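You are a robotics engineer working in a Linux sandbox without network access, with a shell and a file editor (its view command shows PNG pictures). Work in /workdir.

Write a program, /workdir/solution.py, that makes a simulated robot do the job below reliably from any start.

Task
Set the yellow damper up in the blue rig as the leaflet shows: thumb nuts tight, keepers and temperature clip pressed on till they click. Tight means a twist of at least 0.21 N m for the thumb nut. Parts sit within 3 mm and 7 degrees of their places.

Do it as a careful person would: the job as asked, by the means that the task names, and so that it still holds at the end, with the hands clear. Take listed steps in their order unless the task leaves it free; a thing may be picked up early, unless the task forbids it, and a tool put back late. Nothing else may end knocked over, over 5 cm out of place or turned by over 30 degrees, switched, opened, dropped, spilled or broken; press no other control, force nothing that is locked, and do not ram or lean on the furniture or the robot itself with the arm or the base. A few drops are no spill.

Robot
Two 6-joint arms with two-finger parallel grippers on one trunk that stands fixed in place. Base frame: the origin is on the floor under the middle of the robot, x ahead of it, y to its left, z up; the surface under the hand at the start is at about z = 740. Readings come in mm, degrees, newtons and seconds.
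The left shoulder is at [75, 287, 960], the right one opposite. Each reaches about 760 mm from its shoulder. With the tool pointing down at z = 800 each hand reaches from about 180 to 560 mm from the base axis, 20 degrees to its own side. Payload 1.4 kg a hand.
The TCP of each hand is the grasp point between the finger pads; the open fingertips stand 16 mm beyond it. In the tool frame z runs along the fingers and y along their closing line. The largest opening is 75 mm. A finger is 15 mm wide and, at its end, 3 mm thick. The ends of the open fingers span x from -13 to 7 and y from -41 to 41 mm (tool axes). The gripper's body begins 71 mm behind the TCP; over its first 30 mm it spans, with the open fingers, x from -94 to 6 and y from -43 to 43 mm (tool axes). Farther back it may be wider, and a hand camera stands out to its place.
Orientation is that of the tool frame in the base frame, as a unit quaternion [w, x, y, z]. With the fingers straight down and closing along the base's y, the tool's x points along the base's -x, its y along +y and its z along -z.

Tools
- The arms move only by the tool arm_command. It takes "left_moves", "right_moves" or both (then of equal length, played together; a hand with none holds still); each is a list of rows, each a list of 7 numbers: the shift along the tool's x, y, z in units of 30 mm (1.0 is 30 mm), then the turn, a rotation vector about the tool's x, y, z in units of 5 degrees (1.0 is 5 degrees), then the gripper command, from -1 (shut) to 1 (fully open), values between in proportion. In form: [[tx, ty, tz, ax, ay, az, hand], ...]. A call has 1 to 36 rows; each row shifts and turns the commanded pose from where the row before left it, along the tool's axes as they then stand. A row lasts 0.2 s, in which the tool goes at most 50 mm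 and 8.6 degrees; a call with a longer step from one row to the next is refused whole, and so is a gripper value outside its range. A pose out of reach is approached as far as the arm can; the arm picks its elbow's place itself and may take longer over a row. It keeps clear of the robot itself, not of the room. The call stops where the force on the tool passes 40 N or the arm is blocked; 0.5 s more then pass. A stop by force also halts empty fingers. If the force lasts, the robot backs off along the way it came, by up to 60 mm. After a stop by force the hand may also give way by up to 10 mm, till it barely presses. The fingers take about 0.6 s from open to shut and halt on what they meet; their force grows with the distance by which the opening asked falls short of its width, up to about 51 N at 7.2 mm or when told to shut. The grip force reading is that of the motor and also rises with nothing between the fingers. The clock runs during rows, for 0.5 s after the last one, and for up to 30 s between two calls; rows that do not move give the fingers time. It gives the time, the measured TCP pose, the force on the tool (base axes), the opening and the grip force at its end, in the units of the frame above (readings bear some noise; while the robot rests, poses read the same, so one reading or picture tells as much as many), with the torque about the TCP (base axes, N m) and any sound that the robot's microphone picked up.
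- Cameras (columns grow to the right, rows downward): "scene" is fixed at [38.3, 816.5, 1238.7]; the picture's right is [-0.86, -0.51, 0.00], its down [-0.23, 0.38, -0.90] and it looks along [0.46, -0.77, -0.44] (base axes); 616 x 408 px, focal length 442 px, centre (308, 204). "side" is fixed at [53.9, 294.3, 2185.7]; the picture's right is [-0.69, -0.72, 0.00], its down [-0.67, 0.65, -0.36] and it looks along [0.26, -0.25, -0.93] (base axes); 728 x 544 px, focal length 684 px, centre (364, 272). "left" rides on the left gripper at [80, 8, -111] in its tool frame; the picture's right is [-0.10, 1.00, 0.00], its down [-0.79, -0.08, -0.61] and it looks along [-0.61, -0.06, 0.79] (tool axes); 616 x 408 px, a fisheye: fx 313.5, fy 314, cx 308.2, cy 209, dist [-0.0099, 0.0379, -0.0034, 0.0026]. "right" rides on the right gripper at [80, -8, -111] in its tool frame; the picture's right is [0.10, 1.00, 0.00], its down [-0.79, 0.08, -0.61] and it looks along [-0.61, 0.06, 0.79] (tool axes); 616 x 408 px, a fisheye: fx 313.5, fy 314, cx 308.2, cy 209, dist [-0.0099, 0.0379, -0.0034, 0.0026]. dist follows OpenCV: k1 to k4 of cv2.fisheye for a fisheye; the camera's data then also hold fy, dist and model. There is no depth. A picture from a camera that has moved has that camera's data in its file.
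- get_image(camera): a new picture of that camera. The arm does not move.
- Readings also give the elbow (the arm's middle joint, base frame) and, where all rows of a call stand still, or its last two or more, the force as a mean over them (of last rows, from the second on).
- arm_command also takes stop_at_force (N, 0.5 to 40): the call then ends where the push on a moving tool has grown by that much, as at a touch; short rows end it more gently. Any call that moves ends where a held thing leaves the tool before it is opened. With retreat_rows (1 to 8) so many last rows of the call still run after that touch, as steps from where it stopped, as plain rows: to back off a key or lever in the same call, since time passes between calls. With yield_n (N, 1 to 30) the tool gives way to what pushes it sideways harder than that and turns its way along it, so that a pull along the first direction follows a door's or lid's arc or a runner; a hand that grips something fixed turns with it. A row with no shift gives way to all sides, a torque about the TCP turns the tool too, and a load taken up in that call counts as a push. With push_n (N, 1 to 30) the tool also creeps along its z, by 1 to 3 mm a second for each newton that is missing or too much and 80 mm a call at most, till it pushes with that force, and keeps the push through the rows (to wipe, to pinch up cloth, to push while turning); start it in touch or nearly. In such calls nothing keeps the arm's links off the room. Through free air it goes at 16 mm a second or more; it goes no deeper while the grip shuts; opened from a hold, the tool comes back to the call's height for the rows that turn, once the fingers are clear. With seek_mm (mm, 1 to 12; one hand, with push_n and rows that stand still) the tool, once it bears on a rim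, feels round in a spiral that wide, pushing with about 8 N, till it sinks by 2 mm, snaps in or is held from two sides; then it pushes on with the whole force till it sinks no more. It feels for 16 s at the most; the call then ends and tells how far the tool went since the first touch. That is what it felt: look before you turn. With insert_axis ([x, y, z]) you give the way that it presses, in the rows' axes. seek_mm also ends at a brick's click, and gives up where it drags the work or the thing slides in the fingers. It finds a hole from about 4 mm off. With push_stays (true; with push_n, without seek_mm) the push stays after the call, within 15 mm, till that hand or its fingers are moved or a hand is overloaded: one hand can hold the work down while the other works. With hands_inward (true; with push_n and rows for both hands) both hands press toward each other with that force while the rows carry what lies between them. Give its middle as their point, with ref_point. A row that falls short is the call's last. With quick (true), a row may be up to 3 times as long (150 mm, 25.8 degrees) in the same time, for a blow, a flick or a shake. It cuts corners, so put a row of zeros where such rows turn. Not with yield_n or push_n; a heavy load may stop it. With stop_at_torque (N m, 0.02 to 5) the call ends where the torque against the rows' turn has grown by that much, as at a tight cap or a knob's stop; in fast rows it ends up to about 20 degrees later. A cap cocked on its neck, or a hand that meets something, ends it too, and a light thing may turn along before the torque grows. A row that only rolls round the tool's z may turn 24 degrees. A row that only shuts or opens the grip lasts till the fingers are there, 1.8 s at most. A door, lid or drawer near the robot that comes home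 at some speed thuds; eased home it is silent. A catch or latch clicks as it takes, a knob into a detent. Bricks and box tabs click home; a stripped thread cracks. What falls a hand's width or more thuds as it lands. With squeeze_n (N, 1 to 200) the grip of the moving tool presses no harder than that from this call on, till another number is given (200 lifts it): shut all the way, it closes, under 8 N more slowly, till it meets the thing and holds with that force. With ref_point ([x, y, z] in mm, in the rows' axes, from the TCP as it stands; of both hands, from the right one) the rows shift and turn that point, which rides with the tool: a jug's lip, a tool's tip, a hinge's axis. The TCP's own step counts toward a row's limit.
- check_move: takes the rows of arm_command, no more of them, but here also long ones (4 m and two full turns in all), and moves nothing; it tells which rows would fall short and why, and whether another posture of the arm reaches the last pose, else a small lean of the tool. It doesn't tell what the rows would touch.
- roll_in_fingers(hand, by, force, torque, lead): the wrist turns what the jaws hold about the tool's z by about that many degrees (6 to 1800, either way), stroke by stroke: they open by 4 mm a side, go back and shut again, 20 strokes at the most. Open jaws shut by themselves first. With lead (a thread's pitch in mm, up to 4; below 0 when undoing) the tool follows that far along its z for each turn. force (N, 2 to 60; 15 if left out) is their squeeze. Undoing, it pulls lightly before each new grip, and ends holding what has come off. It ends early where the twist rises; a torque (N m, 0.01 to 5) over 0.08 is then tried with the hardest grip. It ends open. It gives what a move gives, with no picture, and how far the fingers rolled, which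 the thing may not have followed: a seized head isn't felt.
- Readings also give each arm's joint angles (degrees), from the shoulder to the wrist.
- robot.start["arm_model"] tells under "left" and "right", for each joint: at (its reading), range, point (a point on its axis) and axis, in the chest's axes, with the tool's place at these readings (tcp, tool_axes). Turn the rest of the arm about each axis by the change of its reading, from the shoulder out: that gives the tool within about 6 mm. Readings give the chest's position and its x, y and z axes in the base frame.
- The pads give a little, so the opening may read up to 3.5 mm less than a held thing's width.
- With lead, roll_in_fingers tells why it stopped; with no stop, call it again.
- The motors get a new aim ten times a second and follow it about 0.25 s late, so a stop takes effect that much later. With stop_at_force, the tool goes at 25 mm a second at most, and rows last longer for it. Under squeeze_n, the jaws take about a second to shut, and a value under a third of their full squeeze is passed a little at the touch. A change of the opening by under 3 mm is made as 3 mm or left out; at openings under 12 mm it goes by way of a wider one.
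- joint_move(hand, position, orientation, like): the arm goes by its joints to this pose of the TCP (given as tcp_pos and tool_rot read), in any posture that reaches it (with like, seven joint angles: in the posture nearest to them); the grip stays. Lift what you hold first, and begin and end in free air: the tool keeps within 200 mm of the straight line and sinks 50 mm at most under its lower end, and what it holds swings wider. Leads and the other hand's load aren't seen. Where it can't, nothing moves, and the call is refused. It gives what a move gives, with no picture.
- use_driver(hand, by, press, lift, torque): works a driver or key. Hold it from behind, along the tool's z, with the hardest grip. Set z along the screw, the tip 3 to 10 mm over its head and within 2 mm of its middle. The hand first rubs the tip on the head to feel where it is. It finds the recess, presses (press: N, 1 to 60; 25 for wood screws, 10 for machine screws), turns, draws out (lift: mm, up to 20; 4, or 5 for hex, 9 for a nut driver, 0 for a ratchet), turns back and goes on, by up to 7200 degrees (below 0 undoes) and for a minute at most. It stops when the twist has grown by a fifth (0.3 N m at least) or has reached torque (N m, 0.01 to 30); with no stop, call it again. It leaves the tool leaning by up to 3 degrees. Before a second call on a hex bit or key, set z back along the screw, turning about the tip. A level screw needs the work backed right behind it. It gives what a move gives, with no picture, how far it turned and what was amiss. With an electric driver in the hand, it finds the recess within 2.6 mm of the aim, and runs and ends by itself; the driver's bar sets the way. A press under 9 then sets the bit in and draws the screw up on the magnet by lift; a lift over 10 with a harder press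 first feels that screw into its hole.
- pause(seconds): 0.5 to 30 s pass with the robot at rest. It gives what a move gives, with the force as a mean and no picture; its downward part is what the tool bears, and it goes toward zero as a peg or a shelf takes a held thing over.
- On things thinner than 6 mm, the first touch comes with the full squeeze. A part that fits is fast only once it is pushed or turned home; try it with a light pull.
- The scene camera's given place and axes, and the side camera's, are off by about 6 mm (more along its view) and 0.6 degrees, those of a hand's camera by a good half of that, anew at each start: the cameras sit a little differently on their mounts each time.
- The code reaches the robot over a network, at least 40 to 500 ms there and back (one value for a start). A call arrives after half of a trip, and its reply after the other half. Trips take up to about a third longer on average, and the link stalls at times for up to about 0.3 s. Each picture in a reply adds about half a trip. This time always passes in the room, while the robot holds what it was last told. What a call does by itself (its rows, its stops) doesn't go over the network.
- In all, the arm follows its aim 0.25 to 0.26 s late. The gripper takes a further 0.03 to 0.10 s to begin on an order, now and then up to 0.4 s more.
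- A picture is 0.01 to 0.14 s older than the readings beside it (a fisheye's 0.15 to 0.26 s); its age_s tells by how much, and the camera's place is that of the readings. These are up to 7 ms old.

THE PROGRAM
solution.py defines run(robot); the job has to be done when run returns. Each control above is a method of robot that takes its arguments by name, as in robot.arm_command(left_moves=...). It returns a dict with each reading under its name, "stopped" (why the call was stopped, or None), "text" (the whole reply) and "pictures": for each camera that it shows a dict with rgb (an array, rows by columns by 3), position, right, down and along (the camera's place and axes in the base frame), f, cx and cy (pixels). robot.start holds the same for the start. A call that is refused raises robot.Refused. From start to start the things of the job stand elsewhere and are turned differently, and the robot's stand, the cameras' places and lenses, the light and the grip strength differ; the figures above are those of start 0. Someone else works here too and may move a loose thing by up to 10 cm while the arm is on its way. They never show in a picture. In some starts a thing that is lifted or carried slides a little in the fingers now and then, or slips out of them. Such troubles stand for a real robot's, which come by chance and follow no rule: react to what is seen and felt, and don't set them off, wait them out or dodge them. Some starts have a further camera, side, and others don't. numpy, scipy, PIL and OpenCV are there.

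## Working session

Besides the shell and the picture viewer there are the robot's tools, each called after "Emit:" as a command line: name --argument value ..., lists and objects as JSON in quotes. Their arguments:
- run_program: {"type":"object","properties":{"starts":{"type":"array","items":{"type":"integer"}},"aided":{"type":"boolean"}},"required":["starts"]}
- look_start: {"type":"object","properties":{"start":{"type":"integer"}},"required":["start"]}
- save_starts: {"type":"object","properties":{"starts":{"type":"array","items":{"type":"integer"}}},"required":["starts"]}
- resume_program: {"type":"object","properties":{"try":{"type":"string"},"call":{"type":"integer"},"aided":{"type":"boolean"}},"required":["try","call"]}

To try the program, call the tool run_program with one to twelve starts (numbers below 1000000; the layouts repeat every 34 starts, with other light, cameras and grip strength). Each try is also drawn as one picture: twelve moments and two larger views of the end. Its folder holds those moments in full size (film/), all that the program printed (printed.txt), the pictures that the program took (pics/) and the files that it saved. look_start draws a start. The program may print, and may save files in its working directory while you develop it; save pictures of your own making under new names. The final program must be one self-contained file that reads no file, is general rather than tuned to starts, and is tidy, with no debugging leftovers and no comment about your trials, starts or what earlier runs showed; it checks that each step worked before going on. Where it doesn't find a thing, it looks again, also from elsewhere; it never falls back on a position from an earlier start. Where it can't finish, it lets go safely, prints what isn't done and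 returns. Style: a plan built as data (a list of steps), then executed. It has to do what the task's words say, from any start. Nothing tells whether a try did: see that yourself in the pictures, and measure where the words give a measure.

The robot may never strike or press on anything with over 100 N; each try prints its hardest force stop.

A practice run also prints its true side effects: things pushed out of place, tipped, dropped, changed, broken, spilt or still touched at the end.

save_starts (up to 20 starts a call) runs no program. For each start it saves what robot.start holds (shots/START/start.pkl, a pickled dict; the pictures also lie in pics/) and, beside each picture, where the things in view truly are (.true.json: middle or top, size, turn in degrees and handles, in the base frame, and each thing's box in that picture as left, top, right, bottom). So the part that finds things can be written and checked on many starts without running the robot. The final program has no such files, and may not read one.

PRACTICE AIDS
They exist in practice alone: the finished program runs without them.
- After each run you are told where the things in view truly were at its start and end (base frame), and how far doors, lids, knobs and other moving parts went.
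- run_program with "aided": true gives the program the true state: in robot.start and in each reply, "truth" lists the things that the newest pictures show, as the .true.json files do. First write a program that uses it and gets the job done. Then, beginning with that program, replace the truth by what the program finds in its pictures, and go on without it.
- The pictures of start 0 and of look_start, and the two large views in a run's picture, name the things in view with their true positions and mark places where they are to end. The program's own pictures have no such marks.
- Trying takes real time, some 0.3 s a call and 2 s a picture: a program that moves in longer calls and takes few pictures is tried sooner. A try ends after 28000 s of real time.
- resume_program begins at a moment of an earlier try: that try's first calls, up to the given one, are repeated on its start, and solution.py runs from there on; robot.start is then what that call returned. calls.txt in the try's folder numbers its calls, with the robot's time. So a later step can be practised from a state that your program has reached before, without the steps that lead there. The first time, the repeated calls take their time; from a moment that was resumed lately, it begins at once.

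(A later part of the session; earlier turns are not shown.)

```bash
cd /workdir && cat src/f_hand.py src/g_calibrate.py
```

```text
# ---------------------------------------------------------------- one hand

STIFFNESS = np.radians([80, 80, 80, 10, 10, 10])         # N m for a degree by which a joint trails its command
FRICTION = np.array([0.38, 0.5, 0.5, 0.7, 0.74, 0.64])   # how far each joint trails when it bears nothing
RUBBING = np.array([0, 0.08, 0.08, 0, 0, 0])             # and how much farther for each N m
PLAY = np.array([0.16, 0.07, 0.04, 0.07, 0.08, 0.07])    # how far each link trails its motor
JERK = np.array([[0.05, 0.2, 0.35, 0.12, 0.08, 0.08],    # how far each joint may miss a step onward
                 [0.08, 0.3, 0.45, 0.22, 0.12, 0.12]])   # and a step back
SUBSETS = np.array(list(itertools.product((0, 1), repeat=6)))[1:]
SHOULDER = np.eye(6)[1]
MOST_ROWS = 36
MOST_LEAD = 9.0  # a joint that trails its command by more for long counts as blocked


class Setback(Exception):
    """A move didn't come off; the step may be tried again."""


class Hand:
    """An arm with its gripper and camera. Poses are true ones, as far as they are calibrated;
    joint angles are as the motors read them."""

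    def __init__(self, robot, name):
        self.robot, self.name, self.side = robot, name, SIDES[name]
        self.base, self.offsets, self.sag = frame(), np.zeros(6), np.zeros(6)
        self.links, self.wood, self.heard = None, None, ""
        self.take_readings(robot.start)
        self.mount = inverse(forward(self.side, self.joints)) @ given_camera_pose(robot.start["pictures"][name])
        self.aim, self.aim_is_known, self.drag = self.joints, False, np.zeros(6)
        self.load, self.touching = np.zeros(6), False
        self.opening = FULL_OPENING

    def take_readings(self, reply):
        joints = np.delete(reply[self.name + "_joint angles"], 2)
        miss = reply[self.name + "_tcp_pos"] - forward(self.side, joints)[:3, 3]
        self.joints = joints + np.linalg.pinv(jacobian(self.side, joints, np.zeros(3))[:3]) @ miss
        self.links = np.clip(self.joints if self.links is None else self.links, self.joints - PLAY, self.joints + PLAY)
        self.force = np.array(reply[self.name + "_ft_force"], float)
        self.torque = np.array(reply[self.name + "_wrist_torque"], float)
        self.width = reply[self.name + "_grip_width"]
        self.heard += str(reply.get("heard", ""))

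    def pose_at(self, links):
        return self.base @ forward(self.side, links + self.offsets + self.sag * gravity_torques(self.side, links))

    def joints_for(self, poses):
        joints = backward(self.side, inverse(self.base) @ poses) - self.offsets
        return joints - self.sag * gravity_torques(self.side, joints)

    @property
    def pose(self):
        return self.pose_at(self.links)

    def friction(self, joints):
        return FRICTION + RUBBING * np.abs(gravity_torques(self.side, joints))

    def look(self):
        self.take_readings(self.robot.pause(seconds=0.5))
        view = View(self.robot.get_image(camera=self.name)["pictures"][self.name], self.pose @ self.mount)
        view.hand, view.links = self, self.links
        self.hide_fingers(view)
        return view

    def hide_fingers(self, view):
        view.free[4:-4, 4:-4] = 1
        for piece in finger_pieces(self.width):
            view.blank_out(apply(view.pose @ inverse(self.mount), piece), 2)

    def fix_aim(self, anew=False):
        """Gives an absolute command, so that the relative rows start from a known one."""
        if anew or not self.aim_is_known:
            pose = forward(self.side, self.aim)
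            x, y, z, w = Rotation.from_matrix(pose[:3, :3]).as_quat()
            with contextlib.suppress(self.robot.Refused):
                self.take_readings(self.robot.joint_move(
                    hand=self.name, position=pose[:3, 3].tolist(), orientation=[w, x, y, z],
                    like=np.insert(self.aim, 2, 0).tolist()))
                self.aim_is_known = True

    def lose_aim(self):
        self.aim, self.aim_is_known, self.drag = self.joints, False, np.zeros(6)

    def command(self, aims, hold=0, may_stop=False, **options):
        """Plays commanded joint angles, one set a row. Returns why it stopped early, or None."""
        poses, rows = forward(self.side, np.vstack([self.aim, *aims] + [aims[-1]] * hold)), []
        for start, end in zip(poses, poses[1:]):
            step = difference(inverse(start) @ end, frame())
            count = int(max(norm(step[:3]) / 48, norm(step[3:]) / 8.3)) + 1
            for done in range(count):
                shift = turn(step[3:], -done / count) @ step[:3]
                rows.append(np.r_[shift / count / 30, step[3:] / count / 5, 2 * self.opening / FULL_OPENING - 1].tolist())
        for first in range(0, len(rows), MOST_ROWS):
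            reply = self.robot.arm_command(**{self.name + "_moves": rows[first:first + MOST_ROWS]}, **options)
            self.take_readings(reply)
            if reply["stopped"]:
                self.lose_aim()
                if may_stop:
                    return reply["stopped"]
                raise Setback(reply["stopped"])
        self.aim = aims[-1]
        return None

    def follow(self, path, hold=0, touching=False, lead=0, **options):
        """Moves through joint angles, one set a row, leading each joint by its friction and load.
        touching: the hand may end up bearing on something. lead: what it takes to press on that."""
        if not self.touching:
            self.load = np.clip(self.aim - self.joints - self.drag * self.friction(self.joints), -6, 6)
        self.touching, aims = touching, []
        for previous, joints in zip([self.joints, *path], path):
            self.drag = np.clip(self.drag + 8 * (joints - previous), -1, 1)
            aims.append(np.clip(joints + self.load + lead + self.drag * self.friction(joints), LOWEST + 1, HIGHEST - 1))
        return self.command(aims, hold, **options)

    def swing(self, joints, hold=0):
        """Goes to joint angles, all joints in step."""
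        return self.follow(paced(self.side, [self.joints, joints]), hold)

    def slide(self, pose, stride=4.0, hold=0, **options):
        """Goes straight to a pose, stride mm a row."""
        start = self.pose
        step = difference(pose, start)
        count = int(max(norm(step[:3]), 2 * norm(step[3:])) / stride) + 1
        path = self.joints_for(np.array([nudged(start, step * done / count) for done in range(count + 1)]))
        return self.follow(path[1:] + self.joints - path[0], hold, **options)

    def wheel(self, tool, centre, first, last, stride=7.5, hold=1, **options):
        """Goes from one angle to another of a tool pose that turns about the upright through a centre."""
        angles = np.linspace(first, last, int(abs(last - first) / stride) + 2)[1:]
        path = self.joints_for(np.array([nudged(tool, np.r_[np.zeros(5), angle], centre) for angle in angles]))
        return self.follow(path, hold, **options)

    def set_grip(self, opening, hold=0, **options):
        self.opening = opening
        return self.command([self.aim], hold, **options)

    def finest_step(self, miss, slopes):
        """The change of the joints that is likeliest to undo a miss."""
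        chosen = slopes * SUBSETS[:, None]
        steps = np.linalg.solve(np.swapaxes(chosen, 1, 2) @ chosen + np.eye(6), (miss @ chosen)[..., None])[..., 0]
        jerks = np.where(steps * self.drag > 0, *JERK) * SUBSETS
        step = steps[np.argmin(norm(miss - steps @ slopes.T) ** 2 + jerks ** 2 @ (slopes ** 2).sum(0) / 2)]
        return np.where(np.abs(step) > 0.02, step, 0)

    def home_in(self, pose, point, tolerance, tries=10):
        """Creeps till a point of the tool is where it is at pose. tolerance: along and about the three axes."""
        weights, band, stuck = 1 / np.array(tolerance), 2 * (self.friction(self.joints) + PLAY), np.zeros(6)
        start = self.aim - self.joints
        for _ in range(tries):
            if np.any(np.abs(self.aim - self.joints - start) > band + 2.5):
                raise Setback("something is in the hand's way")
            miss = weights * difference(pose @ frame(point), self.pose @ frame(point))
            if np.abs(miss).max() < 1:
                return
            step = self.finest_step(miss, weights[:, None] * jacobian(self.side, self.joints, point))
            way, before = np.sign(step), self.links
            take_up = band * np.where(way * self.drag > 0, 0.06 * stuck, 0.4 * (1 + np.abs(self.drag)))
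            self.drag = np.where(way, way, self.drag)
            self.command(np.linspace(self.aim, self.aim + step + way * take_up, 4)[1:], 2)
            stuck = np.where(way, way * (self.links - before) < np.abs(step) / 4, stuck)

    def dip_line(self, point):
        """How a point of the tool moves for each mm that the shoulder lowers it, and the degrees that takes."""
        slope = self.base[:3, :3] @ jacobian(self.side, self.joints, point)[:3, 1]
        return slope / -slope[2], 1 / -slope[2]

    def dip(self, point, z):
        """Lowers a point of the tool toward the height z by the shoulder alone, since the elbow moves in
        jerks. It presses with a few newtons on what it meets. Returns the height reached."""
        def height():
            return apply(self.pose, point)[2]

        step = SHOULDER * self.dip_line(point)[1]
        self.follow(self.joints + np.linspace(0, height() - z, 5)[1:, None] * step, 2, touching=True)
        if height() > z + 2:
            self.command([self.aim + min(height() - z, 6) * step], 2)
        return height()

    def push(self, joints, force, point):
        """At these joint angles, presses down for a second with a point of the tool."""
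        lead = force * leads_to_press(self.side, joints + self.offsets, point)
        lasting = lead * min(1, MOST_LEAD / np.abs(lead).max())
        self.fix_aim()
        self.touching = True
        self.command(joints + np.array([lasting] * 3 + [lead] * 3 + [lasting, lead / force]), may_stop=True)

    def relax(self, hold=1):
        """Commands the joints to where they are, so that the hand neither bears nor presses."""
        self.fix_aim()
        self.load, self.drag, self.touching = np.zeros(6), np.zeros(6), True
        self.command(np.linspace(self.aim, self.joints, 3)[1:], hold)


def leads_to_press(side, joints, point):
    """By how much the command has to lead joint angles (..., 6) for each newton that a point presses down with."""
    poses, points, axes = skeleton(side, joints)
    tip = (poses[..., :3, :3] @ point[..., None])[..., 0] + poses[..., :3, 3]
    return -np.cross(axes, tip[..., None, :] - points)[..., 2] / 1000 / STIFFNESS


def paced(side, corners, stride=28.0, twist=5.0):
    """Joint angles along a line of corners, evenly spaced for the tool, slower at both ends."""
    path = np.vstack([np.linspace(start, end, 4, endpoint=False) for start, end in zip(corners, corners[1:])] + [corners[-1]])
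    poses = forward(side, path)
    steps = np.array([difference(*pair) for pair in zip(poses[1:], poses)])
    rows = np.r_[0, np.cumsum(np.maximum(norm(steps[:, :3]) / stride, norm(steps[:, 3:]) / twist) + 1e-9)]
    pace = np.r_[0.3, 0.7, np.ones(max(int(np.ceil(rows[-1])) - 1, 0)), 0.7, 0.3]
    return np.stack([np.interp(np.cumsum(pace) / pace.sum() * rows[-1], rows, joint) for joint in path.T], -1)


# ---------------------------------------------------------------- calibration on the rig

# Heading (outward from straight ahead), distance from the shoulder, height, yaw, pitch.
LOOKOUTS = [(30, 240, 940, -50, 15), (5, 240, 885, 10, -22), (-30, 410, 895, -20, -5),
            (-30, 430, 900, -80, -15), (-20, 590, 890, -20, 40), (20, 520, 900, -50, 25),
            (10, 500, 950, -10, 20), (25, 440, 960, 30, 10), (25, 430, 895, 60, -5),
            (10, 400, 890, 70, -25), (-35, 450, 920, 80, -5), (-40, 320, 890, 90, 40),
            (10, 290, 950, 50, 10)]
PARKING = (65, 280, 960, 0, 0)


def lookout(side, outward, distance, height, yaw, pitch):
    """The joint angles for a place to look from."""
    place = shoulder(side) * (1, 1, 0) + turn(Z, side * outward) @ X * distance + Z * height
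    return backward(side, frame(place, pointing(side * (outward + yaw), pitch)))


def calibrate_mount(hand, views):
    """Places the camera on the hand by where it shows the open fingers."""
    view = copy.copy(views[0])
    view.rgb = np.mean([other.rgb for other in views], 0).astype(np.uint8)
    view.pose, view.free = hand.mount, np.ones_like(view.free)
    fingers = finger_outlines()
    pixels = view.project(fingers.points)
    normals = (view.project(fingers.points + 0.1 * fingers.tangents) - pixels)[:, ::-1] * (1, -1)
    middles = view.project(np.sign(fingers.points) * (0, 39, 0) - 8 * Z)
    normals *= 2 * np.sign(dot(pixels - middles, normals)) / norm(normals)[:, None]
    shifts = np.mgrid[-30:31, -30:31].reshape(2, -1, 1).transpose(1, 2, 0)
    light = view.rgb.max(2).astype(np.float32)
    contrast = sample(light, pixels + normals + shifts) - sample(light, pixels - normals + shifts)
    best = shifts[np.tanh(contrast / 30).mean(1).argmax(), 0]
    view.pose = shifted(view.pose, -view.pose[:3, :2] @ (best * 140 / view.focal))
    fit = fit_edges([view], [(fingers, frame())], np.zeros(3), (4, 4, 4, 0, 0, 0), reaches=(8, 4, 2, 2))
    hand.mount = shifted(view.pose, -fit.step[:3])
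    for other in views:
        other.pose = hand.pose_at(other.links) @ hand.mount
        hand.hide_fingers(other)


def plate_outline(view):
    """The picture's blue and wood pixels, and rays to where the two meet."""
    tones = cv2.GaussianBlur(view.rgb, (0, 0), 1) @ TONES
    yellow = tones[..., 2] / (tones[..., 0] + 20)
    blue = cv2.morphologyEx((yellow < -0.35) * view.free, cv2.MORPH_OPEN, np.ones((5, 5)))
    wood = cv2.morphologyEx((yellow > 0.12) * view.free, cv2.MORPH_OPEN, np.ones((5, 5)))
    rim = (blue > cv2.erode(blue, None)) & (cv2.dilate(wood, np.ones((11, 11))) > 0)
    return blue, view.rays(np.argwhere(rim)[::5, ::-1])


def rough_rig_pose(views, blues):
    cell = 10.0
    grid = np.stack(np.meshgrid(np.arange(150, 900, cell), np.arange(-700, 700, cell), TABLE, indexing="ij"), -1)
    pixels = [view.project(grid[:, :, 0]) for view in views]
    seen = sum(sample(view.free, at).astype(float) for view, at in zip(views, pixels))
    share = sum(sample(blue, at).astype(float) for blue, at in zip(blues, pixels)) / (seen + 1)
    score = ndimage.uniform_filter(share, np.round(np.ptp(PLATE, axis=1) / cell).astype(int))
    x, y, _ = grid[np.unravel_index(score.argmax(), score.shape)][0]
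    return flat(x - PLATE[0].mean(), y - PLATE[1].mean(), TABLE)


def calibrate(hands, views):
    """Fits the arms' errors to views of the rig, and makes the rig's frame the world's.
    Returns how many views showed the rig clearly."""
    for hand in hands:
        calibrate_mount(hand, [view for view in views if view.hand is hand])
    blues, outlines = zip(*map(plate_outline, views))
    rough = rough_rig_pose(views, blues)
    mounts = [hand.mount for hand in hands]
    mean = np.array([[0, 0, 0, 0, 0, 0], [0, 0.04, 0.02, 0.5, 0.7, 0.6],
                     [0, 0, 0, 0, 0, 0], [0, 0, 0, 0, -0.8, 0]])
    spread = np.array([[2, 2, 2, 2, 2, 2], [0, 0.03, 0.06, 0.15, 0.25, 0],
                       [0.5, 0.3, 0.5, 0.4, 0.4, 0.4], [1.2, 1.2, 1.0, 0.15, 0.25, 0]])

    def adopt(unknowns):
        for hand, mount, scaled in zip(hands, mounts, unknowns[3:].reshape(-1, *mean.shape)):
            hand.offsets, hand.sag, mount_step, base_step = mean + spread * scaled
            hand.mount = nudged(mount, mount_step, np.zeros(3))
            zeroed = frame((460, 300 * hand.side, 850), pointing())  # where the readings are truest
            hand.base = frame(rotation=turn(base_step[3:], 1.0))
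            error = hand.pose_at(backward(hand.side, zeroed))[:3, 3] - zeroed[:3, 3]
            hand.base = shifted(hand.base, base_step[:3] - error)
            own = [view for view in views if view.hand is hand]
            for view, pose in zip(own, hand.pose_at(np.array([view.links for view in own]))):
                view.pose = pose @ hand.mount
        return rough @ flat(50 * unknowns[0], 50 * unknowns[1], 0, 5 * unknowns[2])

    def outline_misses(unknowns, scale):
        back = inverse(adopt(unknowns))
        points = apply(back, np.vstack([on_level(view.pose[:3, 3], rays @ view.pose[:3, :3].T, TABLE + 9)
                                        for view, rays in zip(views, outlines)]))[:, :2]
        miss = np.maximum(PLATE[:, 0] - points, points - PLATE[:, 1]).max(1) / scale
        return np.r_[0.5 * miss / np.sqrt(1 + miss ** 2), unknowns]

    def edge_misses(unknowns, sightings):
        rig = adopt(unknowns)
        misses = [weight @ difference(seen @ inverse(view.pose) @ rig @ pivot, found @ pivot)
                  for view, seen, found, pivot, weight in sightings]
        return np.concatenate([miss / (1 + miss @ miss / 25) ** 0.25 for miss in misses] + [unknowns])

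    unknowns = np.zeros(3 + len(hands) * mean.size)
    for scale in (40, 12, 4):
        unknowns = least_squares(outline_misses, unknowns, args=(scale,), max_nfev=12).x
    for reaches in ((6, 3, 2), (3, 2)):
        rig, sightings = adopt(unknowns), []
        for view in views:
            eye = view.pose[:3, 3]
            fit = fit_edges([view], [(RIG, rig)], eye, (4, 4, 4, 1, 1, 1), reaches=reaches)
            if fit.count > 60 and fit.support > 0.35:
                found = nudged(rig, fit.step, eye)
                floor = np.diag([0.4, 0.4, 0.4, 0.08, 0.08, 0.08]) ** 2
                covariance = np.linalg.inv(fit.information + 1e-4 * np.eye(6)) + floor
                sightings.append((view, view.pose, found, inverse(found) @ frame(eye),
                                  np.linalg.cholesky(np.linalg.inv(covariance)).T))
        unknowns = least_squares(edge_misses, unknowns, args=(sightings,), max_nfev=12).x
    note('calibrated', len(sightings), float(np.sum(edge_misses(unknowns, sightings) ** 2)), unknowns)
    back = inverse(adopt(unknowns))
    for hand in hands:
        hand.base = back @ hand.base
    for view in views:
        view.pose = back @ view.pose
    return len(sightings)
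```

```bash
cd /workdir && cat src/h_find.py src/i_plan.py
```

```text
# ---------------------------------------------------------------- finding things on the table

# Redness and yellowness of each colour, and their spreads, with the wood scaled to WOOD.
WOOD = np.array([200, 170, 135], np.float32)
COLOURS = {"wood": (0.18, 0.29, 0.07, 0.075), "grey": (-0.01, -0.07, 0.08, 0.10),
           "teal": (-0.40, -0.32, 0.13, 0.13), "red": (0.78, 0.52, 0.2, 0.2),
           "yellow": (0.18, 0.62, 0.10, 0.16), "purple": (0.17, -0.55, 0.12, 0.15),
           "green": (-0.55, 0.18, 0.22, 0.2), "blue": (-0.45, -0.95, 0.2, 0.22)}
TOP = np.array([[-285.0, 260.0], [-580.0, 580.0]])  # the part of the table where things can be
BEHIND_LEAFLET = Shape().box((0, 300), (-225, 225), (0, 30))
CELL = 2.0


def cells(area, z, cell=CELL):
    return np.stack(np.meshgrid(np.arange(*area[0], cell), np.arange(*area[1], cell), z, indexing="ij"), -1)[:, :, 0]


def wood_colour(views):
    points = cells(TOP - ((0, 120), (0, 0)), 0.0, 20).reshape(-1, 3)
    points = points[RIG.distance(points) > 20]
    near = [points[view.sees(points) & (norm(points - view.pose[:3, 3]) < 450)] for view in views]
    return np.median(np.vstack([sample(view.rgb, view.project(own)[None])[0]
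                                for view, own in zip(views, near) if len(own)]), 0).astype(np.float32)


def sort_colours(view):
    """For each pixel the index of its colour."""
    if view.labels is None:
        red, green, blue = cv2.split(cv2.GaussianBlur(view.rgb, (0, 0), 0.7) * (WOOD / view.hand.wood))
        light = (red + green + blue) / 3 + 4
        redness, yellowness = (red - green) / light, ((red + green) / 2 - blue) / light
        view.labels = np.argmin([((redness - r) / dr) ** 2 + ((yellowness - y) / dy) ** 2 + np.float32(2 * np.log(dr * dy))
                                 for r, y, dr, dy in COLOURS.values()], 0).astype(np.uint8)
    return view.labels


class ColourMap:
    """The share of each colour that the views show at the cells of one level over the table."""

    def __init__(self, views, area, z):
        self.points = cells(area, z)
        votes = np.zeros((len(COLOURS),) + self.points.shape[:2], np.float32)
        rows, columns = np.indices(votes.shape[1:])
        for view in views:
            pixels, toward = view.project(self.points), view.pose[:3, 3] - self.points
            weight = (300 ** 2 * toward[..., 2] / norm(toward) ** 3) ** 2 * sample(view.free, pixels, cv2.INTER_NEAREST)
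            weight *= np.where(sample(view.rgb, pixels).max(-1) > 245, 0.1, 1)  # glare has no colour
            votes[sample(sort_colours(view), pixels, cv2.INTER_NEAREST), rows, columns] += weight
        self.shares = dict(zip(COLOURS, votes / (votes.sum(0) + 1e-3)))
        self.open = np.ones(votes.shape[1:], np.float32)

    def blank(self, shape, pose, margin):
        """Rules out the cells on and about a body that is known."""
        near = norm(self.points[..., :2] - pose[:2, 3]) < shape.reach + margin
        local = apply(inverse(pose), self.points[near])
        gaps = np.min([shape.distance(local + (z - self.points[0, 0, 2]) * pose[2, :3]) for z in (2, 10, 18)], 0)
        self.open[near] *= gaps > margin

    def matches(self, kind, rest, count):
        """The likeliest poses of a kind, as (score, pose), the best first."""
        share = sum(self.shares[colour] for colour in kind.colours) * self.open
        corners = apply(rest, kind.shape.points)[:, :2]
        centred = shifted(rest, -np.r_[corners.min(0) + corners.max(0), 0] / 2)
        half = CELL * np.ceil(norm(np.ptp(corners, axis=0)) / 2 / CELL + 5)
        gaps = kind.shape.distance(apply(inverse(centred), cells([(-half, half + 1)] * 2, self.points[0, 0, 2])))
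        core, halo = gaps < 0, (gaps > 2) & (gaps < 9)
        template = (core / core.sum() - halo / halo.sum()).astype(np.float32)
        period = 360 / kind.symmetry if rest is UPRIGHT else 360
        yaws = np.linspace(0, period, int(period / min(15, 500 / half)), endpoint=False)
        scores = np.array([cv2.filter2D(share, -1, cv2.warpAffine(
            template, cv2.getRotationMatrix2D((half / CELL,) * 2, yaw, 1), template.shape),
            borderType=cv2.BORDER_REPLICATE) for yaw in yaws])
        found = []
        while len(found) < count and scores.max() > 0.25:
            index, row, column = np.unravel_index(scores.argmax(), scores.shape)
            found.append((scores.max(), flat(*self.points[row, column, :2], 0, yaws[index]) @ centred))
            alike = np.abs(wrap(yaws - yaws[index], period)) < 45
            scores[alike, max(row - 8, 0):row + 9, max(column - 8, 0):column + 9] = 0
        return found


def closest_views(views, thing, count=4):
    points = apply(thing.pose, thing.kind.shape.points[::4])
    merits = [view.sees(points).mean() / np.mean(norm(points - view.pose[:3, 3])) for view in views]
    return [views[index] for index in np.argsort(merits)[::-1][:count] if merits[index] > 0]


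def settle(views, thing, others=(), reaches=(8, 4, 2, 2), spread=6.0):
    """Fits a thing that lies on a level top to the views; returns the fit."""
    spin = 0 if thing.kind.symmetry == ROUND and tilt_of(thing.pose) % 180 < 1 else 60 * spread / thing.kind.shape.reach
    fit = fit_edges(views, [thing.body], thing.pose[:3, 3], (spread, spread, 0, 0, 0, spin), others, reaches)
    thing.pose = nudged(thing.pose, fit.step)
    return fit


def settle_any_way_round(views, thing, others):
    """Fits a thing in each of the turns in which its outline is about the same; returns the best support."""
    points = thing.kind.shape.points
    middle, best = apply(thing.pose, (points.min(0) + points.max(0)) / 2), (0.0, thing.pose)
    for yaw in thing.kind.lookalikes:
        turned = Thing(thing.kind, nudged(thing.pose, np.r_[0, 0, 0, 0, 0, yaw], middle))
        settle(views, turned, others, (12, 6))
        best = max(best, (settle(views, turned, others, spread=3).support, turned.pose), key=lambda pair: pair[0])
    support, thing.pose = best
    return support


def find_things(views, wanted, known, area=TOP):
    """Finds things of the wanted kinds (one entry for each thing) that lie on the table beside the known bodies."""
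    maps = {level: ColourMap(views, area, level) for level in {kind.level for kind in wanted}}
    found, missing = [], list(wanted)

    def rule_out(shape, pose):
        for colour_map in maps.values():
            colour_map.blank(BEHIND_LEAFLET if shape is LEAFLET.shape else shape, pose, 0 if shape is RIG else 3)

    others = list(known)
    for body in others:
        rule_out(*body)
    for least_support in (0.45, 0.38, 0.3):
        for kind in list(dict.fromkeys(missing)):
            candidates = []
            for rest in kind.rests:
                for score, pose in maps[kind.level].matches(kind, rest, missing.count(kind) + 4):
                    thing = Thing(kind, pose)
                    support = settle_any_way_round(closest_views(views, thing), thing, others)
                    if support > least_support and score > 0.35:
                        candidates.append((support * np.sqrt(score), thing))
            for _, thing in sorted(candidates, key=lambda candidate: -candidate[0]):
                if kind in missing and not any(thing.overlaps(other) for other in found):
                    found.append(thing), missing.remove(kind), others.append(thing.body)
                    rule_out(*thing.body)
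    return found


# ---------------------------------------------------------------- planning grasps and routes

FINGER_END = np.array([-1.0, 0.0, 9.5])  # the middle of the fingers' ends
GAP = 5.0                                # between an open finger and its part
FIELD = np.array([[-420, 420], [-760, 760]])
REGRASP_COST = 12.0


@functools.cache
def skin_of(shape, spacing):
    return shape.skin(spacing).astype(np.float32)


class Terrain:
    """How high things stand over each square millimetre of the table."""

    def __init__(self, bodies):
        self.heights = np.zeros(np.ptp(FIELD, axis=1), np.float32)
        for shape, pose in bodies:
            points = apply(pose, skin_of(shape, 2.5 if shape in (LEAFLET.shape, PEDESTAL) else 0.9))
            np.maximum.at(self.heights, self.index(points), points[:, 2])
        self.grown = {}

    def index(self, points):
        return tuple(np.clip(points[..., axis] - low + 0.5, 0, high - low - 1).astype(np.int32)
                     for axis, (low, high) in enumerate(FIELD))

    def within(self, radius):
        """The greatest height within a radius of each cell."""
        if radius not in self.grown:
            span = np.arange(-int(radius), int(radius) + 1)
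            disc = np.hypot(span, span[:, None]) <= radius if radius < 15 else np.ones((len(span),) * 2)
            self.grown[radius] = cv2.dilate(self.heights, disc.astype(np.uint8))
        return self.grown[radius]

    def headroom(self, points, radius):
        """How far sets of points (..., n, 3) are above everything within a radius."""
        return (points[..., 2] - self.within(radius)[self.index(points)]).min(-1)

    def free_spots(self, room, count):
        """Places spread over the near part of the table that have that much room about them."""
        spots = cells([(-240, 60), (-440, 441)], 0.0, 20).reshape(-1, 3)
        rooms = cv2.distanceTransform((self.heights < 1).astype(np.uint8), cv2.DIST_L2, 5)[self.index(spots)]
        merits, chosen = np.where(rooms > room, np.minimum(rooms, room + 30) - np.abs(spots[:, 1]) / 8, -np.inf), []
        while len(chosen) < count and np.isfinite(merits.max()):
            chosen.append(spots[merits.argmax()])
            merits[norm(spots - chosen[-1]) < 75] = -np.inf
        return chosen


def arm_room(hand, joints, terrain):
    """How far the wrist and forearm stay from everything on the table."""
    elbow, cuff, wrist = np.moveaxis(apply(hand.base, skeleton(hand.side, joints + hand.offsets)[1][..., 2:5, :]), -2, 0)
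    spine = np.stack([wrist, cuff, 0.7 * cuff + 0.3 * elbow, 0.4 * cuff + 0.6 * elbow], -2)
    return terrain.headroom(spine, 50) - 50


def finger_points(widths, gap=GAP):
    """Points (..., n, 3) that bound the fingers between shut on these widths and open."""
    half = np.asarray(widths)[..., None, None] / 2 * Y
    finger = np.concatenate([INNER_FACE + half, OUTER_FACE + half + gap * Y], -2)
    return np.concatenate([finger, finger * (1, -1, 1)], -2)


def carried(poses, points):
    return points @ np.swapaxes(poses[..., :3, :3], -1, -2) + poses[..., None, :3, 3]


class Grasps:
    def __init__(self, kind, poses, widths, costs):
        copies = np.array([flat(0, 0, 0, yaw) for yaw in np.arange(0, 360, 360 / kind.symmetry)])
        self.poses = copies[:, None] @ np.array(poses)  # of the tool in the part's frame: (copies, grasps, 4, 4)
        self.widths, self.costs = np.array(widths), np.array(costs)


@functools.cache
def grasps_of(kind):
    poses, widths, costs = [], [], []
    for (point, axis, width, cost), swing in itertools.product(kind.holds, np.arange(0, 360, 7.5)):
        along = turn(axis, swing) @ np.cross(axis, np.cross(axis, Y if abs(axis[2]) > 0.9 else Z))
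        along /= norm(along)
        pose = frame(point, np.c_[np.cross(axis, along), axis, along]) @ frame(-FINGER_END)
        if min(rest[2, :3] @ along for rest in kind.rests) < -0.35:
            hand = np.vstack([finger_points(width + 2 * GAP, 0), HOUSING])
            if kind.shape.distance(apply(pose, hand)).min() > 3:
                poses.append(pose), widths.append(width), costs.append(cost)
    return Grasps(kind, poses, widths, costs)


def grasp_costs(hand, grasps, pose, terrain, lift=15, push=0):
    """What each grasp costs on a part at a pose: infinite where the hand can't get there and lift it.
    push: the newtons with which the part has to be pressed down."""
    tools = pose @ grasps.poses
    costs = np.full(tools.shape[:2], np.inf)
    chosen = np.nonzero((tools[..., 2, 2] < -0.36) & (np.abs(tools[..., 2, 1]) < 0.45))
    tools = tools[chosen]
    joints = hand.joints_for(tools)
    room = np.minimum(slack(joints), slack(hand.joints_for(tools + (frame(lift * Z) - frame()))) + 2)
    room = np.minimum(room, trunk_gap(forward(hand.side, joints)) / 2 - 1)
    keep = room > 3
    keep[keep] = (terrain.headroom(carried(tools[keep], HOUSING), 11) > 3) & (arm_room(hand, joints[keep], terrain) > 5)
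    tools, joints, room, chosen = tools[keep], joints[keep], room[keep], tuple(index[keep] for index in chosen)
    fingers = carried(tools.astype(np.float32), finger_points(grasps.widths[chosen[1]]).astype(np.float32))
    pitch = np.degrees(np.arcsin(tools[:, 2, 0]))
    cost = 40 / (room - 1) + ((pitch + 12) / 25) ** 2 + (joints[:, 5] / 100) ** 2 + np.maximum(3 - joints[:, 2] / 20, 0) ** 2
    origins = np.linalg.inv(grasps.poses[chosen])[:, :3, 3]
    cost += 2 * (push * np.abs(leads_to_press(hand.side, joints + hand.offsets, origins)).max(-1) / MOST_LEAD) ** 3
    cost += 3 * (terrain.headroom(carried(tools, HOUSING), 18) < 8)
    for radius, penalty in ((0, np.inf), (1.5, 6), (3, 3), (5, 1.5), (8, 0.5)):
        cost += np.where(terrain.headroom(fingers, radius) > 1.2, 0, penalty)
    costs[chosen] = cost
    return costs


def strokes(costs):
    """For the costs (..., copies, grasps) on a nut: the cost and the degrees of the best clockwise stroke from each."""
    worst = np.maximum.accumulate([np.roll(costs, count, -2) for count in range(9)])[1:]
    totals = np.moveaxis(worst, 0, -1) + 24 / np.arange(1, 9)
    return totals.min(-1) - 3, (totals.argmin(-1) + 1) * 360 / ROUND


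@dataclass
class Transfer:
    hand: Hand
    grasp: np.ndarray   # the tool's pose in the part's frame
    width: float
    target: np.ndarray  # the part's pose when it is let go
    final: bool
    stroke: float       # how far the hand can turn it there
    cost: float


def resting_places(kind, terrain, spots):
    """Poses in which a part can be set down on the table, at these spots or at free ones."""
    skin = skin_of(kind.shape, 4.0)
    spots = [spot * (1, 1, 0) for spot in spots] + terrain.free_spots(min(kind.shape.reach, 25) + 10, 8)
    for spot, rest in itertools.product(spots, kind.rests):
        for yaw in np.arange(0, 360 / kind.symmetry if rest is UPRIGHT else 360, 15):
            pose = flat(*spot, yaw) @ rest
            points = apply(pose, skin)
            if terrain.within(8)[terrain.index(points)].max() < 1 and points[:, 0].min() > TOP[0, 0] + 15:
                yield pose


def goal_costs(hand, grasps, step, terrain):
    """What each grasp costs where the step ends, and how far it can turn the part there."""
    costs = grasp_costs(hand, grasps, shifted(step.goal, step.drop * Z), terrain,
                        step.entry - step.seat[2] - step.drop + 8, 30 * (step.finish == "click"))
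    return strokes(costs) if step.finish == "screw" else (costs, np.zeros_like(costs))


def plan_transfer(hands, thing, step, terrain, shunned=()):
    """The first move of the cheapest way to bring a thing to its goal, by way of the table if need be.
    shunned: (hand, tool pose) of grasps that have failed."""
    grasps = grasps_of(thing.kind)

    def costs_at(pose):
        return np.array([grasp_costs(hand, grasps, pose, terrain) for hand in hands])

    start = costs_at(thing.pose)
    for hand, tool in shunned:
        alike = np.einsum("sgij,ij->sg", (thing.pose @ grasps.poses)[..., :3, :3], tool[:3, :3]) > 2.9
        start[hands.index(hand)] += 4 * alike
    last_costs, stroke_angles = np.swapaxes([goal_costs(hand, grasps, step, terrain) for hand in hands], 0, 1)
    targets, ends, onward = [step.goal], [last_costs], np.zeros(1)
    if (start.min(1) + last_costs.min(1) + grasps.costs).min() > REGRASP_COST + 6 and not step.carries(thing):
        targets += resting_places(thing.kind, terrain, [thing.pose[:3, 3]])
        ends += map(costs_at, targets[1:])
        best = np.array([end.min(1) for end in ends])
        onward = np.r_[0, np.full(len(targets) - 1, np.inf)]
        for _ in range(3):
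            by_grasp = (best + onward[:, None, None]).min(0) + grasps.costs
            onward[1:] = REGRASP_COST + (best[1:] + by_grasp).min((1, 2), initial=np.inf)
    totals = np.array([end.min(1) for end in ends]) + onward[:, None, None] + start.min(1) + grasps.costs
    target, hand, grasp = np.unravel_index(totals.argmin(), totals.shape)
    if not np.isfinite(totals.min()):
        return None
    copies = [costs[hand, :, grasp].argmin() for costs in (start, ends[target])]
    first, last = grasps.poses[copies, grasp]
    return Transfer(hands[hand], first, grasps.widths[grasp], targets[target] @ last @ inverse(first), target == 0,
                    stroke_angles[hand, copies[1], grasp], totals.min())


def route(hand, end, points, terrain):
    """Joint angles that take the hand from where it is to a pose, lifting points (tool frame) over everything."""
    blend = np.r_[np.zeros(4), np.linspace(0, 1, 25), np.ones(4)]
    start, goal = hand.joints_for(hand.pose), hand.joints_for(end)
    poses = hand.pose_at(start + blend[:, None] * (goal - start))
    ramps = np.clip(np.minimum(np.arange(len(blend)), np.arange(len(blend))[::-1]) / 4, 0, 1)
    for _ in range(3):
        poses[:, 0, 3] += ramps * np.maximum(14 - trunk_gap(forward(hand.side, hand.joints_for(poses))), 0)
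    rooms = np.minimum(terrain.headroom(carried(poses, points), 22), arm_room(hand, hand.joints_for(poses), terrain))
    lifts = np.maximum(18 - rooms, 0)
    poses[:, 2, 3] += ramps * np.max(lifts - 400 * np.abs(blend - blend[:, None]), 1)
    path = np.clip(hand.joints_for(poses), LOWEST + (3, 3, 10, 3, 3, 3), HIGHEST - 3)
    return paced(hand.side, [hand.joints, *path[1:-1], goal])


def viewpoints(hand, point, terrain, distance=170.0):
    """Tool poses from which the hand's camera has a point in the clear part of its picture."""
    sight = hand.mount[:3, :3] @ turn(X, 17) @ Z
    tools = np.array([frame(point, pointing(heading(hand.side, apply(inverse(hand.base), point)) + yaw, pitch))
                      for yaw in range(-105, 106, 15) for pitch in range(-30, 51, 10)])
    tools = tools @ frame(-hand.mount[:3, 3] - distance * sight)
    joints = hand.joints_for(tools)
    clear = terrain.headroom(carried(tools, np.vstack([finger_points(FULL_OPENING, 0), HOUSING])), 22) > 12
    clear &= arm_room(hand, joints, terrain) > 15
    eyes = (tools @ hand.mount)[:, :3, 3]
    lines = point + np.linspace(0.25, 1, 40)[:, None] * (eyes[:, None] - point)
    return tools[clear & (terrain.headroom(lines, 3) > 0) & (slack(joints) > 5) & (trunk_gap(forward(hand.side, joints)) > 12)]
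```

```bash
cd /workdir && cat src/j_steps.py src/k_bench.py src/m_run.py dev.py build.sh ed.py ct.py pl.py
```

```text
# ---------------------------------------------------------------- the plan

@dataclass(frozen=True, eq=False)
class Step:
    label: str
    kind: Kind
    seat: tuple        # where the part's origin ends on the rig
    entry: float       # the origin's height at which the part meets its pins
    bases: tuple = ()  # the parts that carry it, if the rig itself doesn't
    drop: float = 0.0  # how far over its seat it may be let go
    finish: str = "rest"

    @property
    def goal(self):
        return flat(*self.seat)

    def carries(self, thing):
        """Whether a thing is on this step's pins, at whatever height."""
        return (norm(thing.pose[:2, 3] - self.seat[:2]) < 4 and tilt_of(thing.pose) < 12
                and self.seat[2] - 4 < thing.pose[2, 3] < self.entry + 1)


PINS = ((LOAD_CELL, (0, 147)), (CROSSHEAD, (0, -103)))
STUDS = (("left", (-66, 92)), ("right", (-66, -108)))
STEPS = [
    Step("load cell on its pad", LOAD_CELL, (0, 147, 20), 42),
    Step("crosshead on the carriage", CROSSHEAD, (0, -103, 20), 42),
    *(Step(f"spacer on the {base.name} pin", SPACER, (*pin, 40), 91, (base,), 2) for base, pin in PINS),
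    Step("damper on both pins", DAMPER, (0, 22, 44), 83, (LOAD_CELL, CROSSHEAD)),
    *(Step(f"bush in the eye on the {base.name} pin", BUSH, (*pin, 52.8), 91, (base,), 6) for base, pin in PINS),
    *(Step(f"washer on the {base.name} pin", WASHER, (*pin, 80), 91, (base,), 3) for base, pin in PINS),
    *(Step(f"thumb nut tight on the {base.name} pin", NUT, (*pin, 83), 91, (base,), 0, "screw") for base, pin in PINS),
    Step("sensor on its studs", SENSOR, (-66, -8, 30), 45.5),
    *(Step(f"keeper on the {name} stud", KEEPER, (*stud, 42), 50.5, (), 0, "click") for name, stud in STUDS),
    Step("temperature clip on the green band", CLIP, (0, 87, 54), 72, (DAMPER,), 0, "click"),
    Step("saddle on its posts", SADDLE, (0, 27, 80), 101.5),
    Step("first weight on the saddle", WEIGHT, (0, 27, 92), 125, (SADDLE,)),
    Step("second weight on the saddle", WEIGHT, (0, 27, 106), 125, (SADDLE,)),
]
TO_FIND = [LEAFLET, DAMPER, STAND, SENSOR, SADDLE, LOAD_CELL, CROSSHEAD, WEIGHT, WEIGHT, CLIP,
           NUT, NUT, SPACER, SPACER, BUSH, BUSH, KEEPER, KEEPER, WASHER, WASHER]


# ---------------------------------------------------------------- the bench: what is where, and how to get there

def note(*words):
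    pass


def surest_fit(views, thing, about, near, wide, others=()):
    """Fits a thing to views within the near spread, unless a fit from farther off is clearly better.
    The spreads are covariances of the six-part step."""
    best = fit_edges(views, [thing.body], about, near, others, (6, 3, 2))
    variances, axes = np.linalg.eigh(wide[:3, :3])
    tries = [(np.zeros(3), wide, (14, 8, 4, 2, 2))]
    tries += [(way * np.sqrt(variances[axis]) * axes[:, axis], 4 * near, (6, 3, 2)) for axis in (1, 2) for way in (-0.9, 0.9)]
    bar = best.support + 0.08
    for shift, spread, reaches in tries:
        fit = fit_edges(views, [(thing.kind.shape, shifted(thing.pose, shift))], about + shift, spread, others, reaches)
        fit.step[:3] += shift
        if fit.support > bar:
            best, bar = fit, fit.support
    return best


class Bench:
    def __init__(self, robot):
        self.hands = [Hand(robot, name) for name in SIDES]
        self.loose, self.placed = [], []
        self.working = None
        self.chance = np.random.default_rng(0)

    def bodies(self, *without):
        return [(RIG, frame())] + [thing.body for thing in self.loose + self.placed if thing not in without]

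    def terrain(self, *without):
        return Terrain(self.bodies(*without) + [(PEDESTAL, self.hands[0].base)])

    def survey(self):
        """Looks all over the table, calibrates the arms on the rig, and finds the parts."""
        views = []
        for hand in self.hands:
            hand.fix_aim()
            hand.swing(lookout(hand.side, *PARKING))
        for hand in self.hands:
            for place in LOOKOUTS:
                hand.swing(lookout(hand.side, *place), 1)
                views.append(hand.look())
            hand.swing(lookout(hand.side, *PARKING))
        calibrate(self.hands, views)
        for hand in self.hands:
            hand.wood = wood_colour([view for view in views if view.hand is hand])
        self.take_stock(views, TOP)
        if self.missing():
            self.search(TOP)
        return views

    def take_stock(self, views, area):
        """Brings up to date what lies in an area that the views show."""
        for thing in list(self.loose):
            inside = np.all((area[:, 0] < thing.pose[:2, 3]) & (thing.pose[:2, 3] < area[:, 1]))
            if inside and thing.kind is not LEAFLET:
                seen = Thing(thing.kind, thing.pose)
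                fit = settle(closest_views(views, seen), seen, self.bodies(thing), (4, 2, 2), 1.5)
                if fit.count > 20 and fit.support < 0.8 * thing.kind.plainly:
                    self.loose.remove(thing)
        self.loose += find_things(views, [kind for kind in self.missing() if kind is not WASHER], self.bodies(), area)
        for stand, y in itertools.product([thing for thing in self.loose if thing.kind is STAND], (-30, 30)):
            washer = Thing(WASHER, stand.pose @ flat(0, y, 19))
            if WASHER in self.missing() and all(thing.apart(washer.pose) > 10 for thing in self.loose if thing.kind is WASHER):
                fit = settle(closest_views(views, washer), washer, self.bodies(stand), (4, 2, 2), 1)
                note("washer", fit.support, fit.count, fit.step)
                self.loose += [washer] * (fit.support > WASHER.plainly)
        self.loose += find_things(views, [kind for kind in self.missing() if kind is WASHER], self.bodies(), area)
        note("missing", [kind.name for kind in self.missing()])

    def missing(self):
        kinds = list(TO_FIND)
        for thing in self.loose + self.placed:
            kinds.remove(thing.kind)
        return kinds

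    def search(self, area):
        """Looks over an area from new places, and takes stock of it."""
        area, views = np.clip(area, TOP[:, :1], TOP[:, 1:]), []
        counts = np.maximum(np.ptp(area, axis=1) // 170, 2).astype(int)
        xs, ys = (np.linspace(*span, 2 * count + 1)[1::2] for span, count in zip(area, counts))
        for column, y in enumerate(ys):
            for x in xs[::(-1) ** column]:
                point = np.array([x, y, 10]) + (20, 20, 0) * self.chance.uniform(-1, 1, 3)
                views += self.inspect(self.nearest_hand(point), point, distance=230)
        if views:
            self.take_stock(views, area)

    def nearest_hand(self, point):
        return min(self.hands, key=lambda hand: norm(apply(hand.base, shoulder(hand.side)) - point) - 40 * (hand is self.working))

    def travel(self, hand, pose, grip=None):
        """Goes over everything to a pose, with what the hand holds."""
        if self.working is not hand:
            self.park()
        self.working = hand
        points = [finger_points(hand.opening, 0), HOUSING]
        if grip:
            points.append(apply(grip.held, skin_of(grip.thing.kind.shape, 8.0)))
        hand.fix_aim(anew=True)
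        path = route(hand, pose, np.vstack(points), self.terrain(grip and grip.thing))
        hand.follow(path, 1)
        if np.abs(hand.joints - path[-1]).max() > 8:
            hand.lose_aim()
            raise Setback("the arm didn't get where it was sent")

    def park(self):
        """Takes the working hand out of the way."""
        if self.working:
            self.travel(self.working, self.working.pose_at(lookout(self.working.side, *PARKING)))
            self.working = None

    def inspect(self, hand, point, count=1, distance=170.0):
        """Views of a point from above, from different sides."""
        views, tools = [], viewpoints(hand, point, self.terrain(), distance)
        sights = (tools @ hand.mount)[:, :3, 3] - point
        sights /= norm(sights)[:, None]
        costs = 12 * (1 - sights[:, 2]) + norm(hand.joints_for(tools) - hand.joints) / 60 + self.chance.random(len(tools))
        for _ in range(count if len(tools) else 0):
            best = costs.argmin()
            self.travel(hand, tools[best])
            views.append(hand.look())
            costs += 60 * np.maximum(sights @ sights[best] - 0.85, 0)
        return views

    def sight_rig(self, view):
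        """How the rig is seen to be shifted from where the arm's readings have it."""
        eye = view.pose[:3, 3]
        fit = fit_edges([view], [(RIG, frame())], eye, (0.8, 0.8, 0.8, 0.25, 0.25, 0.25), self.bodies()[1:], (5, 3, 2))
        note("rig", view, [(RIG, nudged(frame(), fit.step, eye))], fit)
        return nudged(frame(), fit.step, eye)


def run(robot):
    fitter, to_do = Fitter(robot), list(STEPS)
    try:
        fitter.survey()
        while to_do and fitter.carry_out(to_do[0]):
            print("done:", to_do.pop(0).label)
    except (Setback, robot.Refused) as trouble:
        print("gave up:", trouble)
    fitter.stand_down((to_do or STEPS)[0])
    for step in to_do:
        print("NOT done:", step.label)
import sys;sys.path.insert(0,'/workdir')
import sol
from sol import *
import pickle,time,os,re
np.set_printoptions(suppress=True,precision=2,linewidth=200)
KINDS={k.name:k for k in vars(sol).values() if isinstance(k,Kind)}
TRUE={'load cell':'load cell','crosshead':'crosshead block','damper':'test damper','spacer':'eye spacer','bush':'eye bush','washer':'eye washer','weight':'load weight','sensor':'stroke sensor','saddle':'load saddle','thumb nut':'thumb nut','keeper':'sensor keeper'}
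class Spy:
    def __init__(s,robot,n=0): s.r=robot;s.n=n;s.start=robot.start;s.Refused=robot.Refused;s.truth=None;s.t=robot.start.get('time_s',0);s.f=open('calls.log','a')
    def __getattr__(s,k):
        def call(**kw):
            r=getattr(s.r,k)(**kw);s.n+=1;s.truth=r.get('truth',s.truth);s.t=r.get('time_s',s.t)
            h='left' if 'left_moves' in kw or kw.get('hand')=='left' else 'right'
            if k!='get_image':
                t=r['text'];ex=[l for l in t.split('\n') if not re.match(r'(left|right)[_ ]|time_s|chest',l)]
                s.f.write('%d %s %.1f %s %s F%s T%s w%s %s %s\n'%(s.n,k,s.t,h,r.get(h+'_tcp_pos'),r.get(h+'_ft_force'),r.get(h+'_wrist_torque'),r.get(h+'_grip_width'),{a:(len(b) if 'moves' in a else b) for a,b in kw.items() if a not in('position','orientation','like','hand')},' | '.join(ex)[:600]));s.f.flush()
            return r
        return call
class G: spy=None;k=0;last=None;f=None;views=[]
def say(*a):
    if G.f is None: G.f=open('log.txt','a')
    print('[%d %.0f]'%(G.spy.n,G.spy.t),*[('%.2f'%x if isinstance(x,float) else x) for x in a],file=G.f,flush=True)
def note(*a):
    if len(a)>1 and isinstance(a[1],View):
        v,bodies,fit=a[1:4]
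        if G.last is None or G.last[0] is not v:
            G.k+=1;G.last=(v,cv2.resize(v.rgb[...,::-1].copy(),None,fx=2,fy=2,interpolation=cv2.INTER_CUBIC))
            os.makedirs('o',exist_ok=True)
        im=G.last[1];col=(255,0,255) if a[0]!='rig' else (0,255,0)
        for u in v.project(v.visible_edges(bodies)[0]): cv2.circle(im,tuple(((u+.5)*32-8).astype(int)),12,col,-1,cv2.LINE_AA,4)
        cv2.imwrite('o/%04d.jpg'%G.spy.n,im)
        names={id(k.shape):k.name for k in KINDS.values()}
        with open('views.pkl','ab') as f: pickle.dump(dict(n=G.spy.n,tag=a[0],png=cv2.imencode('.png',v.rgb)[1],free=cv2.imencode('.png',v.free)[1],pose=v.pose,focal=v.focal,centre=v.centre,lens=v.lens,tool=v.pose@inverse(v.hand.mount),hand=v.hand.name,wood=v.hand.wood,bodies=[(names.get(id(s),'rig'),p) for s,p in bodies],truth=G.spy.truth,support=fit.support),f)
        say(a[0],'step',fit.step,'sup',fit.support,'n',fit.count,*a[4:])
    else: say(*a)
sol.note=note
def dump(b,name):
    hs=[{k:v for k,v in vars(h).items() if k!='robot'} for h in b.hands]
    pickle.dump((G.spy.n,hs,[[(t.kind.name,t.pose) for t in L] for L in (b.loose,b.placed)],b.working and b.working.name),open(name+'.pkl','wb'));say('checkpoint',name)
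def restore(robot,path):
    n,hs,L,w=pickle.load(open(path,'rb'));G.spy=Spy(robot,n);b=Fitter.__new__(Fitter);b.hands=[]
    for d in hs:
        h=Hand.__new__(Hand);h.heard='';vars(h).update(d);h.robot=G.spy;b.hands.append(h)
    b.loose,b.placed=[[Thing(KINDS[k],p) for k,p in l] for l in L];b.working=next((h for h in b.hands if h.name==w),None)
    b.grip=b.doubtful=None;b.shunned=[];b.chance=np.random.default_rng(0)
    return b
def fresh(robot):
    G.spy=Spy(robot);return Fitter(G.spy)
def survey(b):
    views=b.survey();pickle.dump([dict(hand=v.hand.name,links=v.links,png=cv2.imencode('.png',v.rgb)[1]) for v in views]+[G.spy.start],open('sv.pkl','wb'));dump(b,'c0')
def go(b,first=None,last=18):
    first=len(b.placed) if first is None else first
    for i in range(first,last):
        t=time.process_time();ok=b.carry_out(STEPS[i]);say('STEP',i,'ok' if ok else 'FAILED','cpu',time.process_time()-t,tr(STEPS[i].kind))
        if not ok: print('FAILED',i);break
        dump(b,'c%d'%(i+1))
    if last==18: b.stand_down(STEPS[i])
def tr(kind):
    return [(t['centre'],t['yaw'],t['tilt'],t['foot_top_z']) for t in G.spy.truth or [] if t['name']==TRUE.get(kind.name) or 'clip' in t['name'] and kind is CLIP]
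_cmd=Hand.command
def _command(h,aims,hold=0,**o):
    a0,q0=h.aim.copy(),h.joints.copy();r=_cmd(h,aims,hold,**o)
    with open('moves.pkl','ab') as f: pickle.dump(dict(n=G.spy.n,hand=h.name,a0=a0,q0=q0,aims=np.array(aims),hold=hold,q1=h.joints.copy(),F=h.force,T=h.torque,w=h.width,touch=h.touching,stop=r,load=h.load.copy()),f)
    return r
Hand.command=_command
def peek(h,kind):
    os.makedirs('o',exist_ok=True);v=h.look();cv2.imwrite('o/%04d.jpg'%G.spy.n,cv2.resize(v.rgb[...,::-1].copy(),None,fx=2,fy=2,interpolation=cv2.INTER_CUBIC));return tr(kind)
#!/bin/bash
cd /workdir; cat src/[a-y]_*.py > sol.py
def sub(f,a,b):
    f='/workdir/src/'+f if '/' not in f else f
    s=open(f).read();assert s.count(a)>=1,(f,a);open(f,'w').write(s.replace(a,b))
def between(f,a,b,new):
    f='/workdir/src/'+f
    s=open(f).read();i=s.index(a);j=s.index(b,i) if b else len(s);open(f,'w').write(s[:i]+new+s[j:])
# ct.py run n : obstacles nearest to the hand model at call n
from bm import *
from mv import moves
from scipy.spatial import cKDTree
np.set_printoptions(precision=1,floatmode='maxprec')
def state(d,n):
    cs=[(pickle.load(open(f,'rb'))[0],f) for f in glob.glob('runs/'+d+'/c[0-9]*.pkl')]
    b=rest(max(c for c in cs if c[0]<=n)[1]);m=[r for r in moves(d) if r['n']<=n][-1]
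    return b,next(h for h in b.hands if h.name==m['hand']),m
def near(d,n):
    b,h,m=state(d,n);T=h.pose_at(m['q1']);w=m['w']
    print(d,n,h.name,'tcp',T[:3,3],'z',T[:3,2].round(2),'x',T[:3,0].round(2),'w',w,'F',m['F'],'T',m['T'].round(2).tolist())
    hull=np.vstack([finger_points(w,0),HOUSING]);tree=cKDTree(hull)
    items=[('rig',RIG,frame()),('table',Shape().box((T[0,3]-200,T[0,3]+200),(T[1,3]-200,T[1,3]+200),(-1,0),''),frame()),('pedestal',PEDESTAL,h.base)]+[(t.kind.name,*t.body) for t in b.loose+b.placed]
    out=[]
    for name,s,p in items:
        P=apply(inverse(T)@p,s.skin(1.5 if s.boxes==[] or name not in('table','pedestal','leaflet') else 4));D=tree.query(P)[0];i=D.argmin();out.append((D[i],name,P[i],apply(T,P[i])))
    for o in sorted(out,key=lambda o:o[0])[:3]: print('   %.1f'%o[0],*o[1:])
if __name__=='__main__':
    for a in sys.argv[1:]:
        d,n=a.split(':');near(d,int(n))
from bm import *
def plan_all(b,verbose=False):
    out=[]
    for i,step in enumerate(STEPS):
        things=sorted([t for t in b.loose if t.kind is step.kind],key=lambda t:-t.pose[1,3]);s='%d:'%i
        if not things: out.append(s+'MISSING');continue
        for k in range(5):
            for thing in things:
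                tr_=plan_transfer(b.hands,thing,step,b.terrain(thing))
                if tr_: break
            if not tr_: s+='NONE(%d,%d)'%tuple(thing.pose[:2,3]);break
            s+='%s%d'%(tr_.hand.name[0],tr_.cost)
            if tr_.final: break
            thing.pose=tr_.target;things=[thing];s+='>'
        thing.pose=step.goal;b.loose.remove(thing);b.placed.append(thing);out.append(s)
    return out
if __name__=='__main__':
    for d in sorted(sum([glob.glob('runs/'+a) for a in sys.argv[1:]],[]),key=start_of):
        b=rest(d+'/c0.pkl');t=time.time();o=plan_all(b);print(start_of(d),origin(b),' '.join(x for x in o if not re.fullmatch(r'\d+:[lr]1?\d',x) or re.search(r'[lr]1[3-9]',x)),'%.0fs'%(time.time()-t),flush=True)
```

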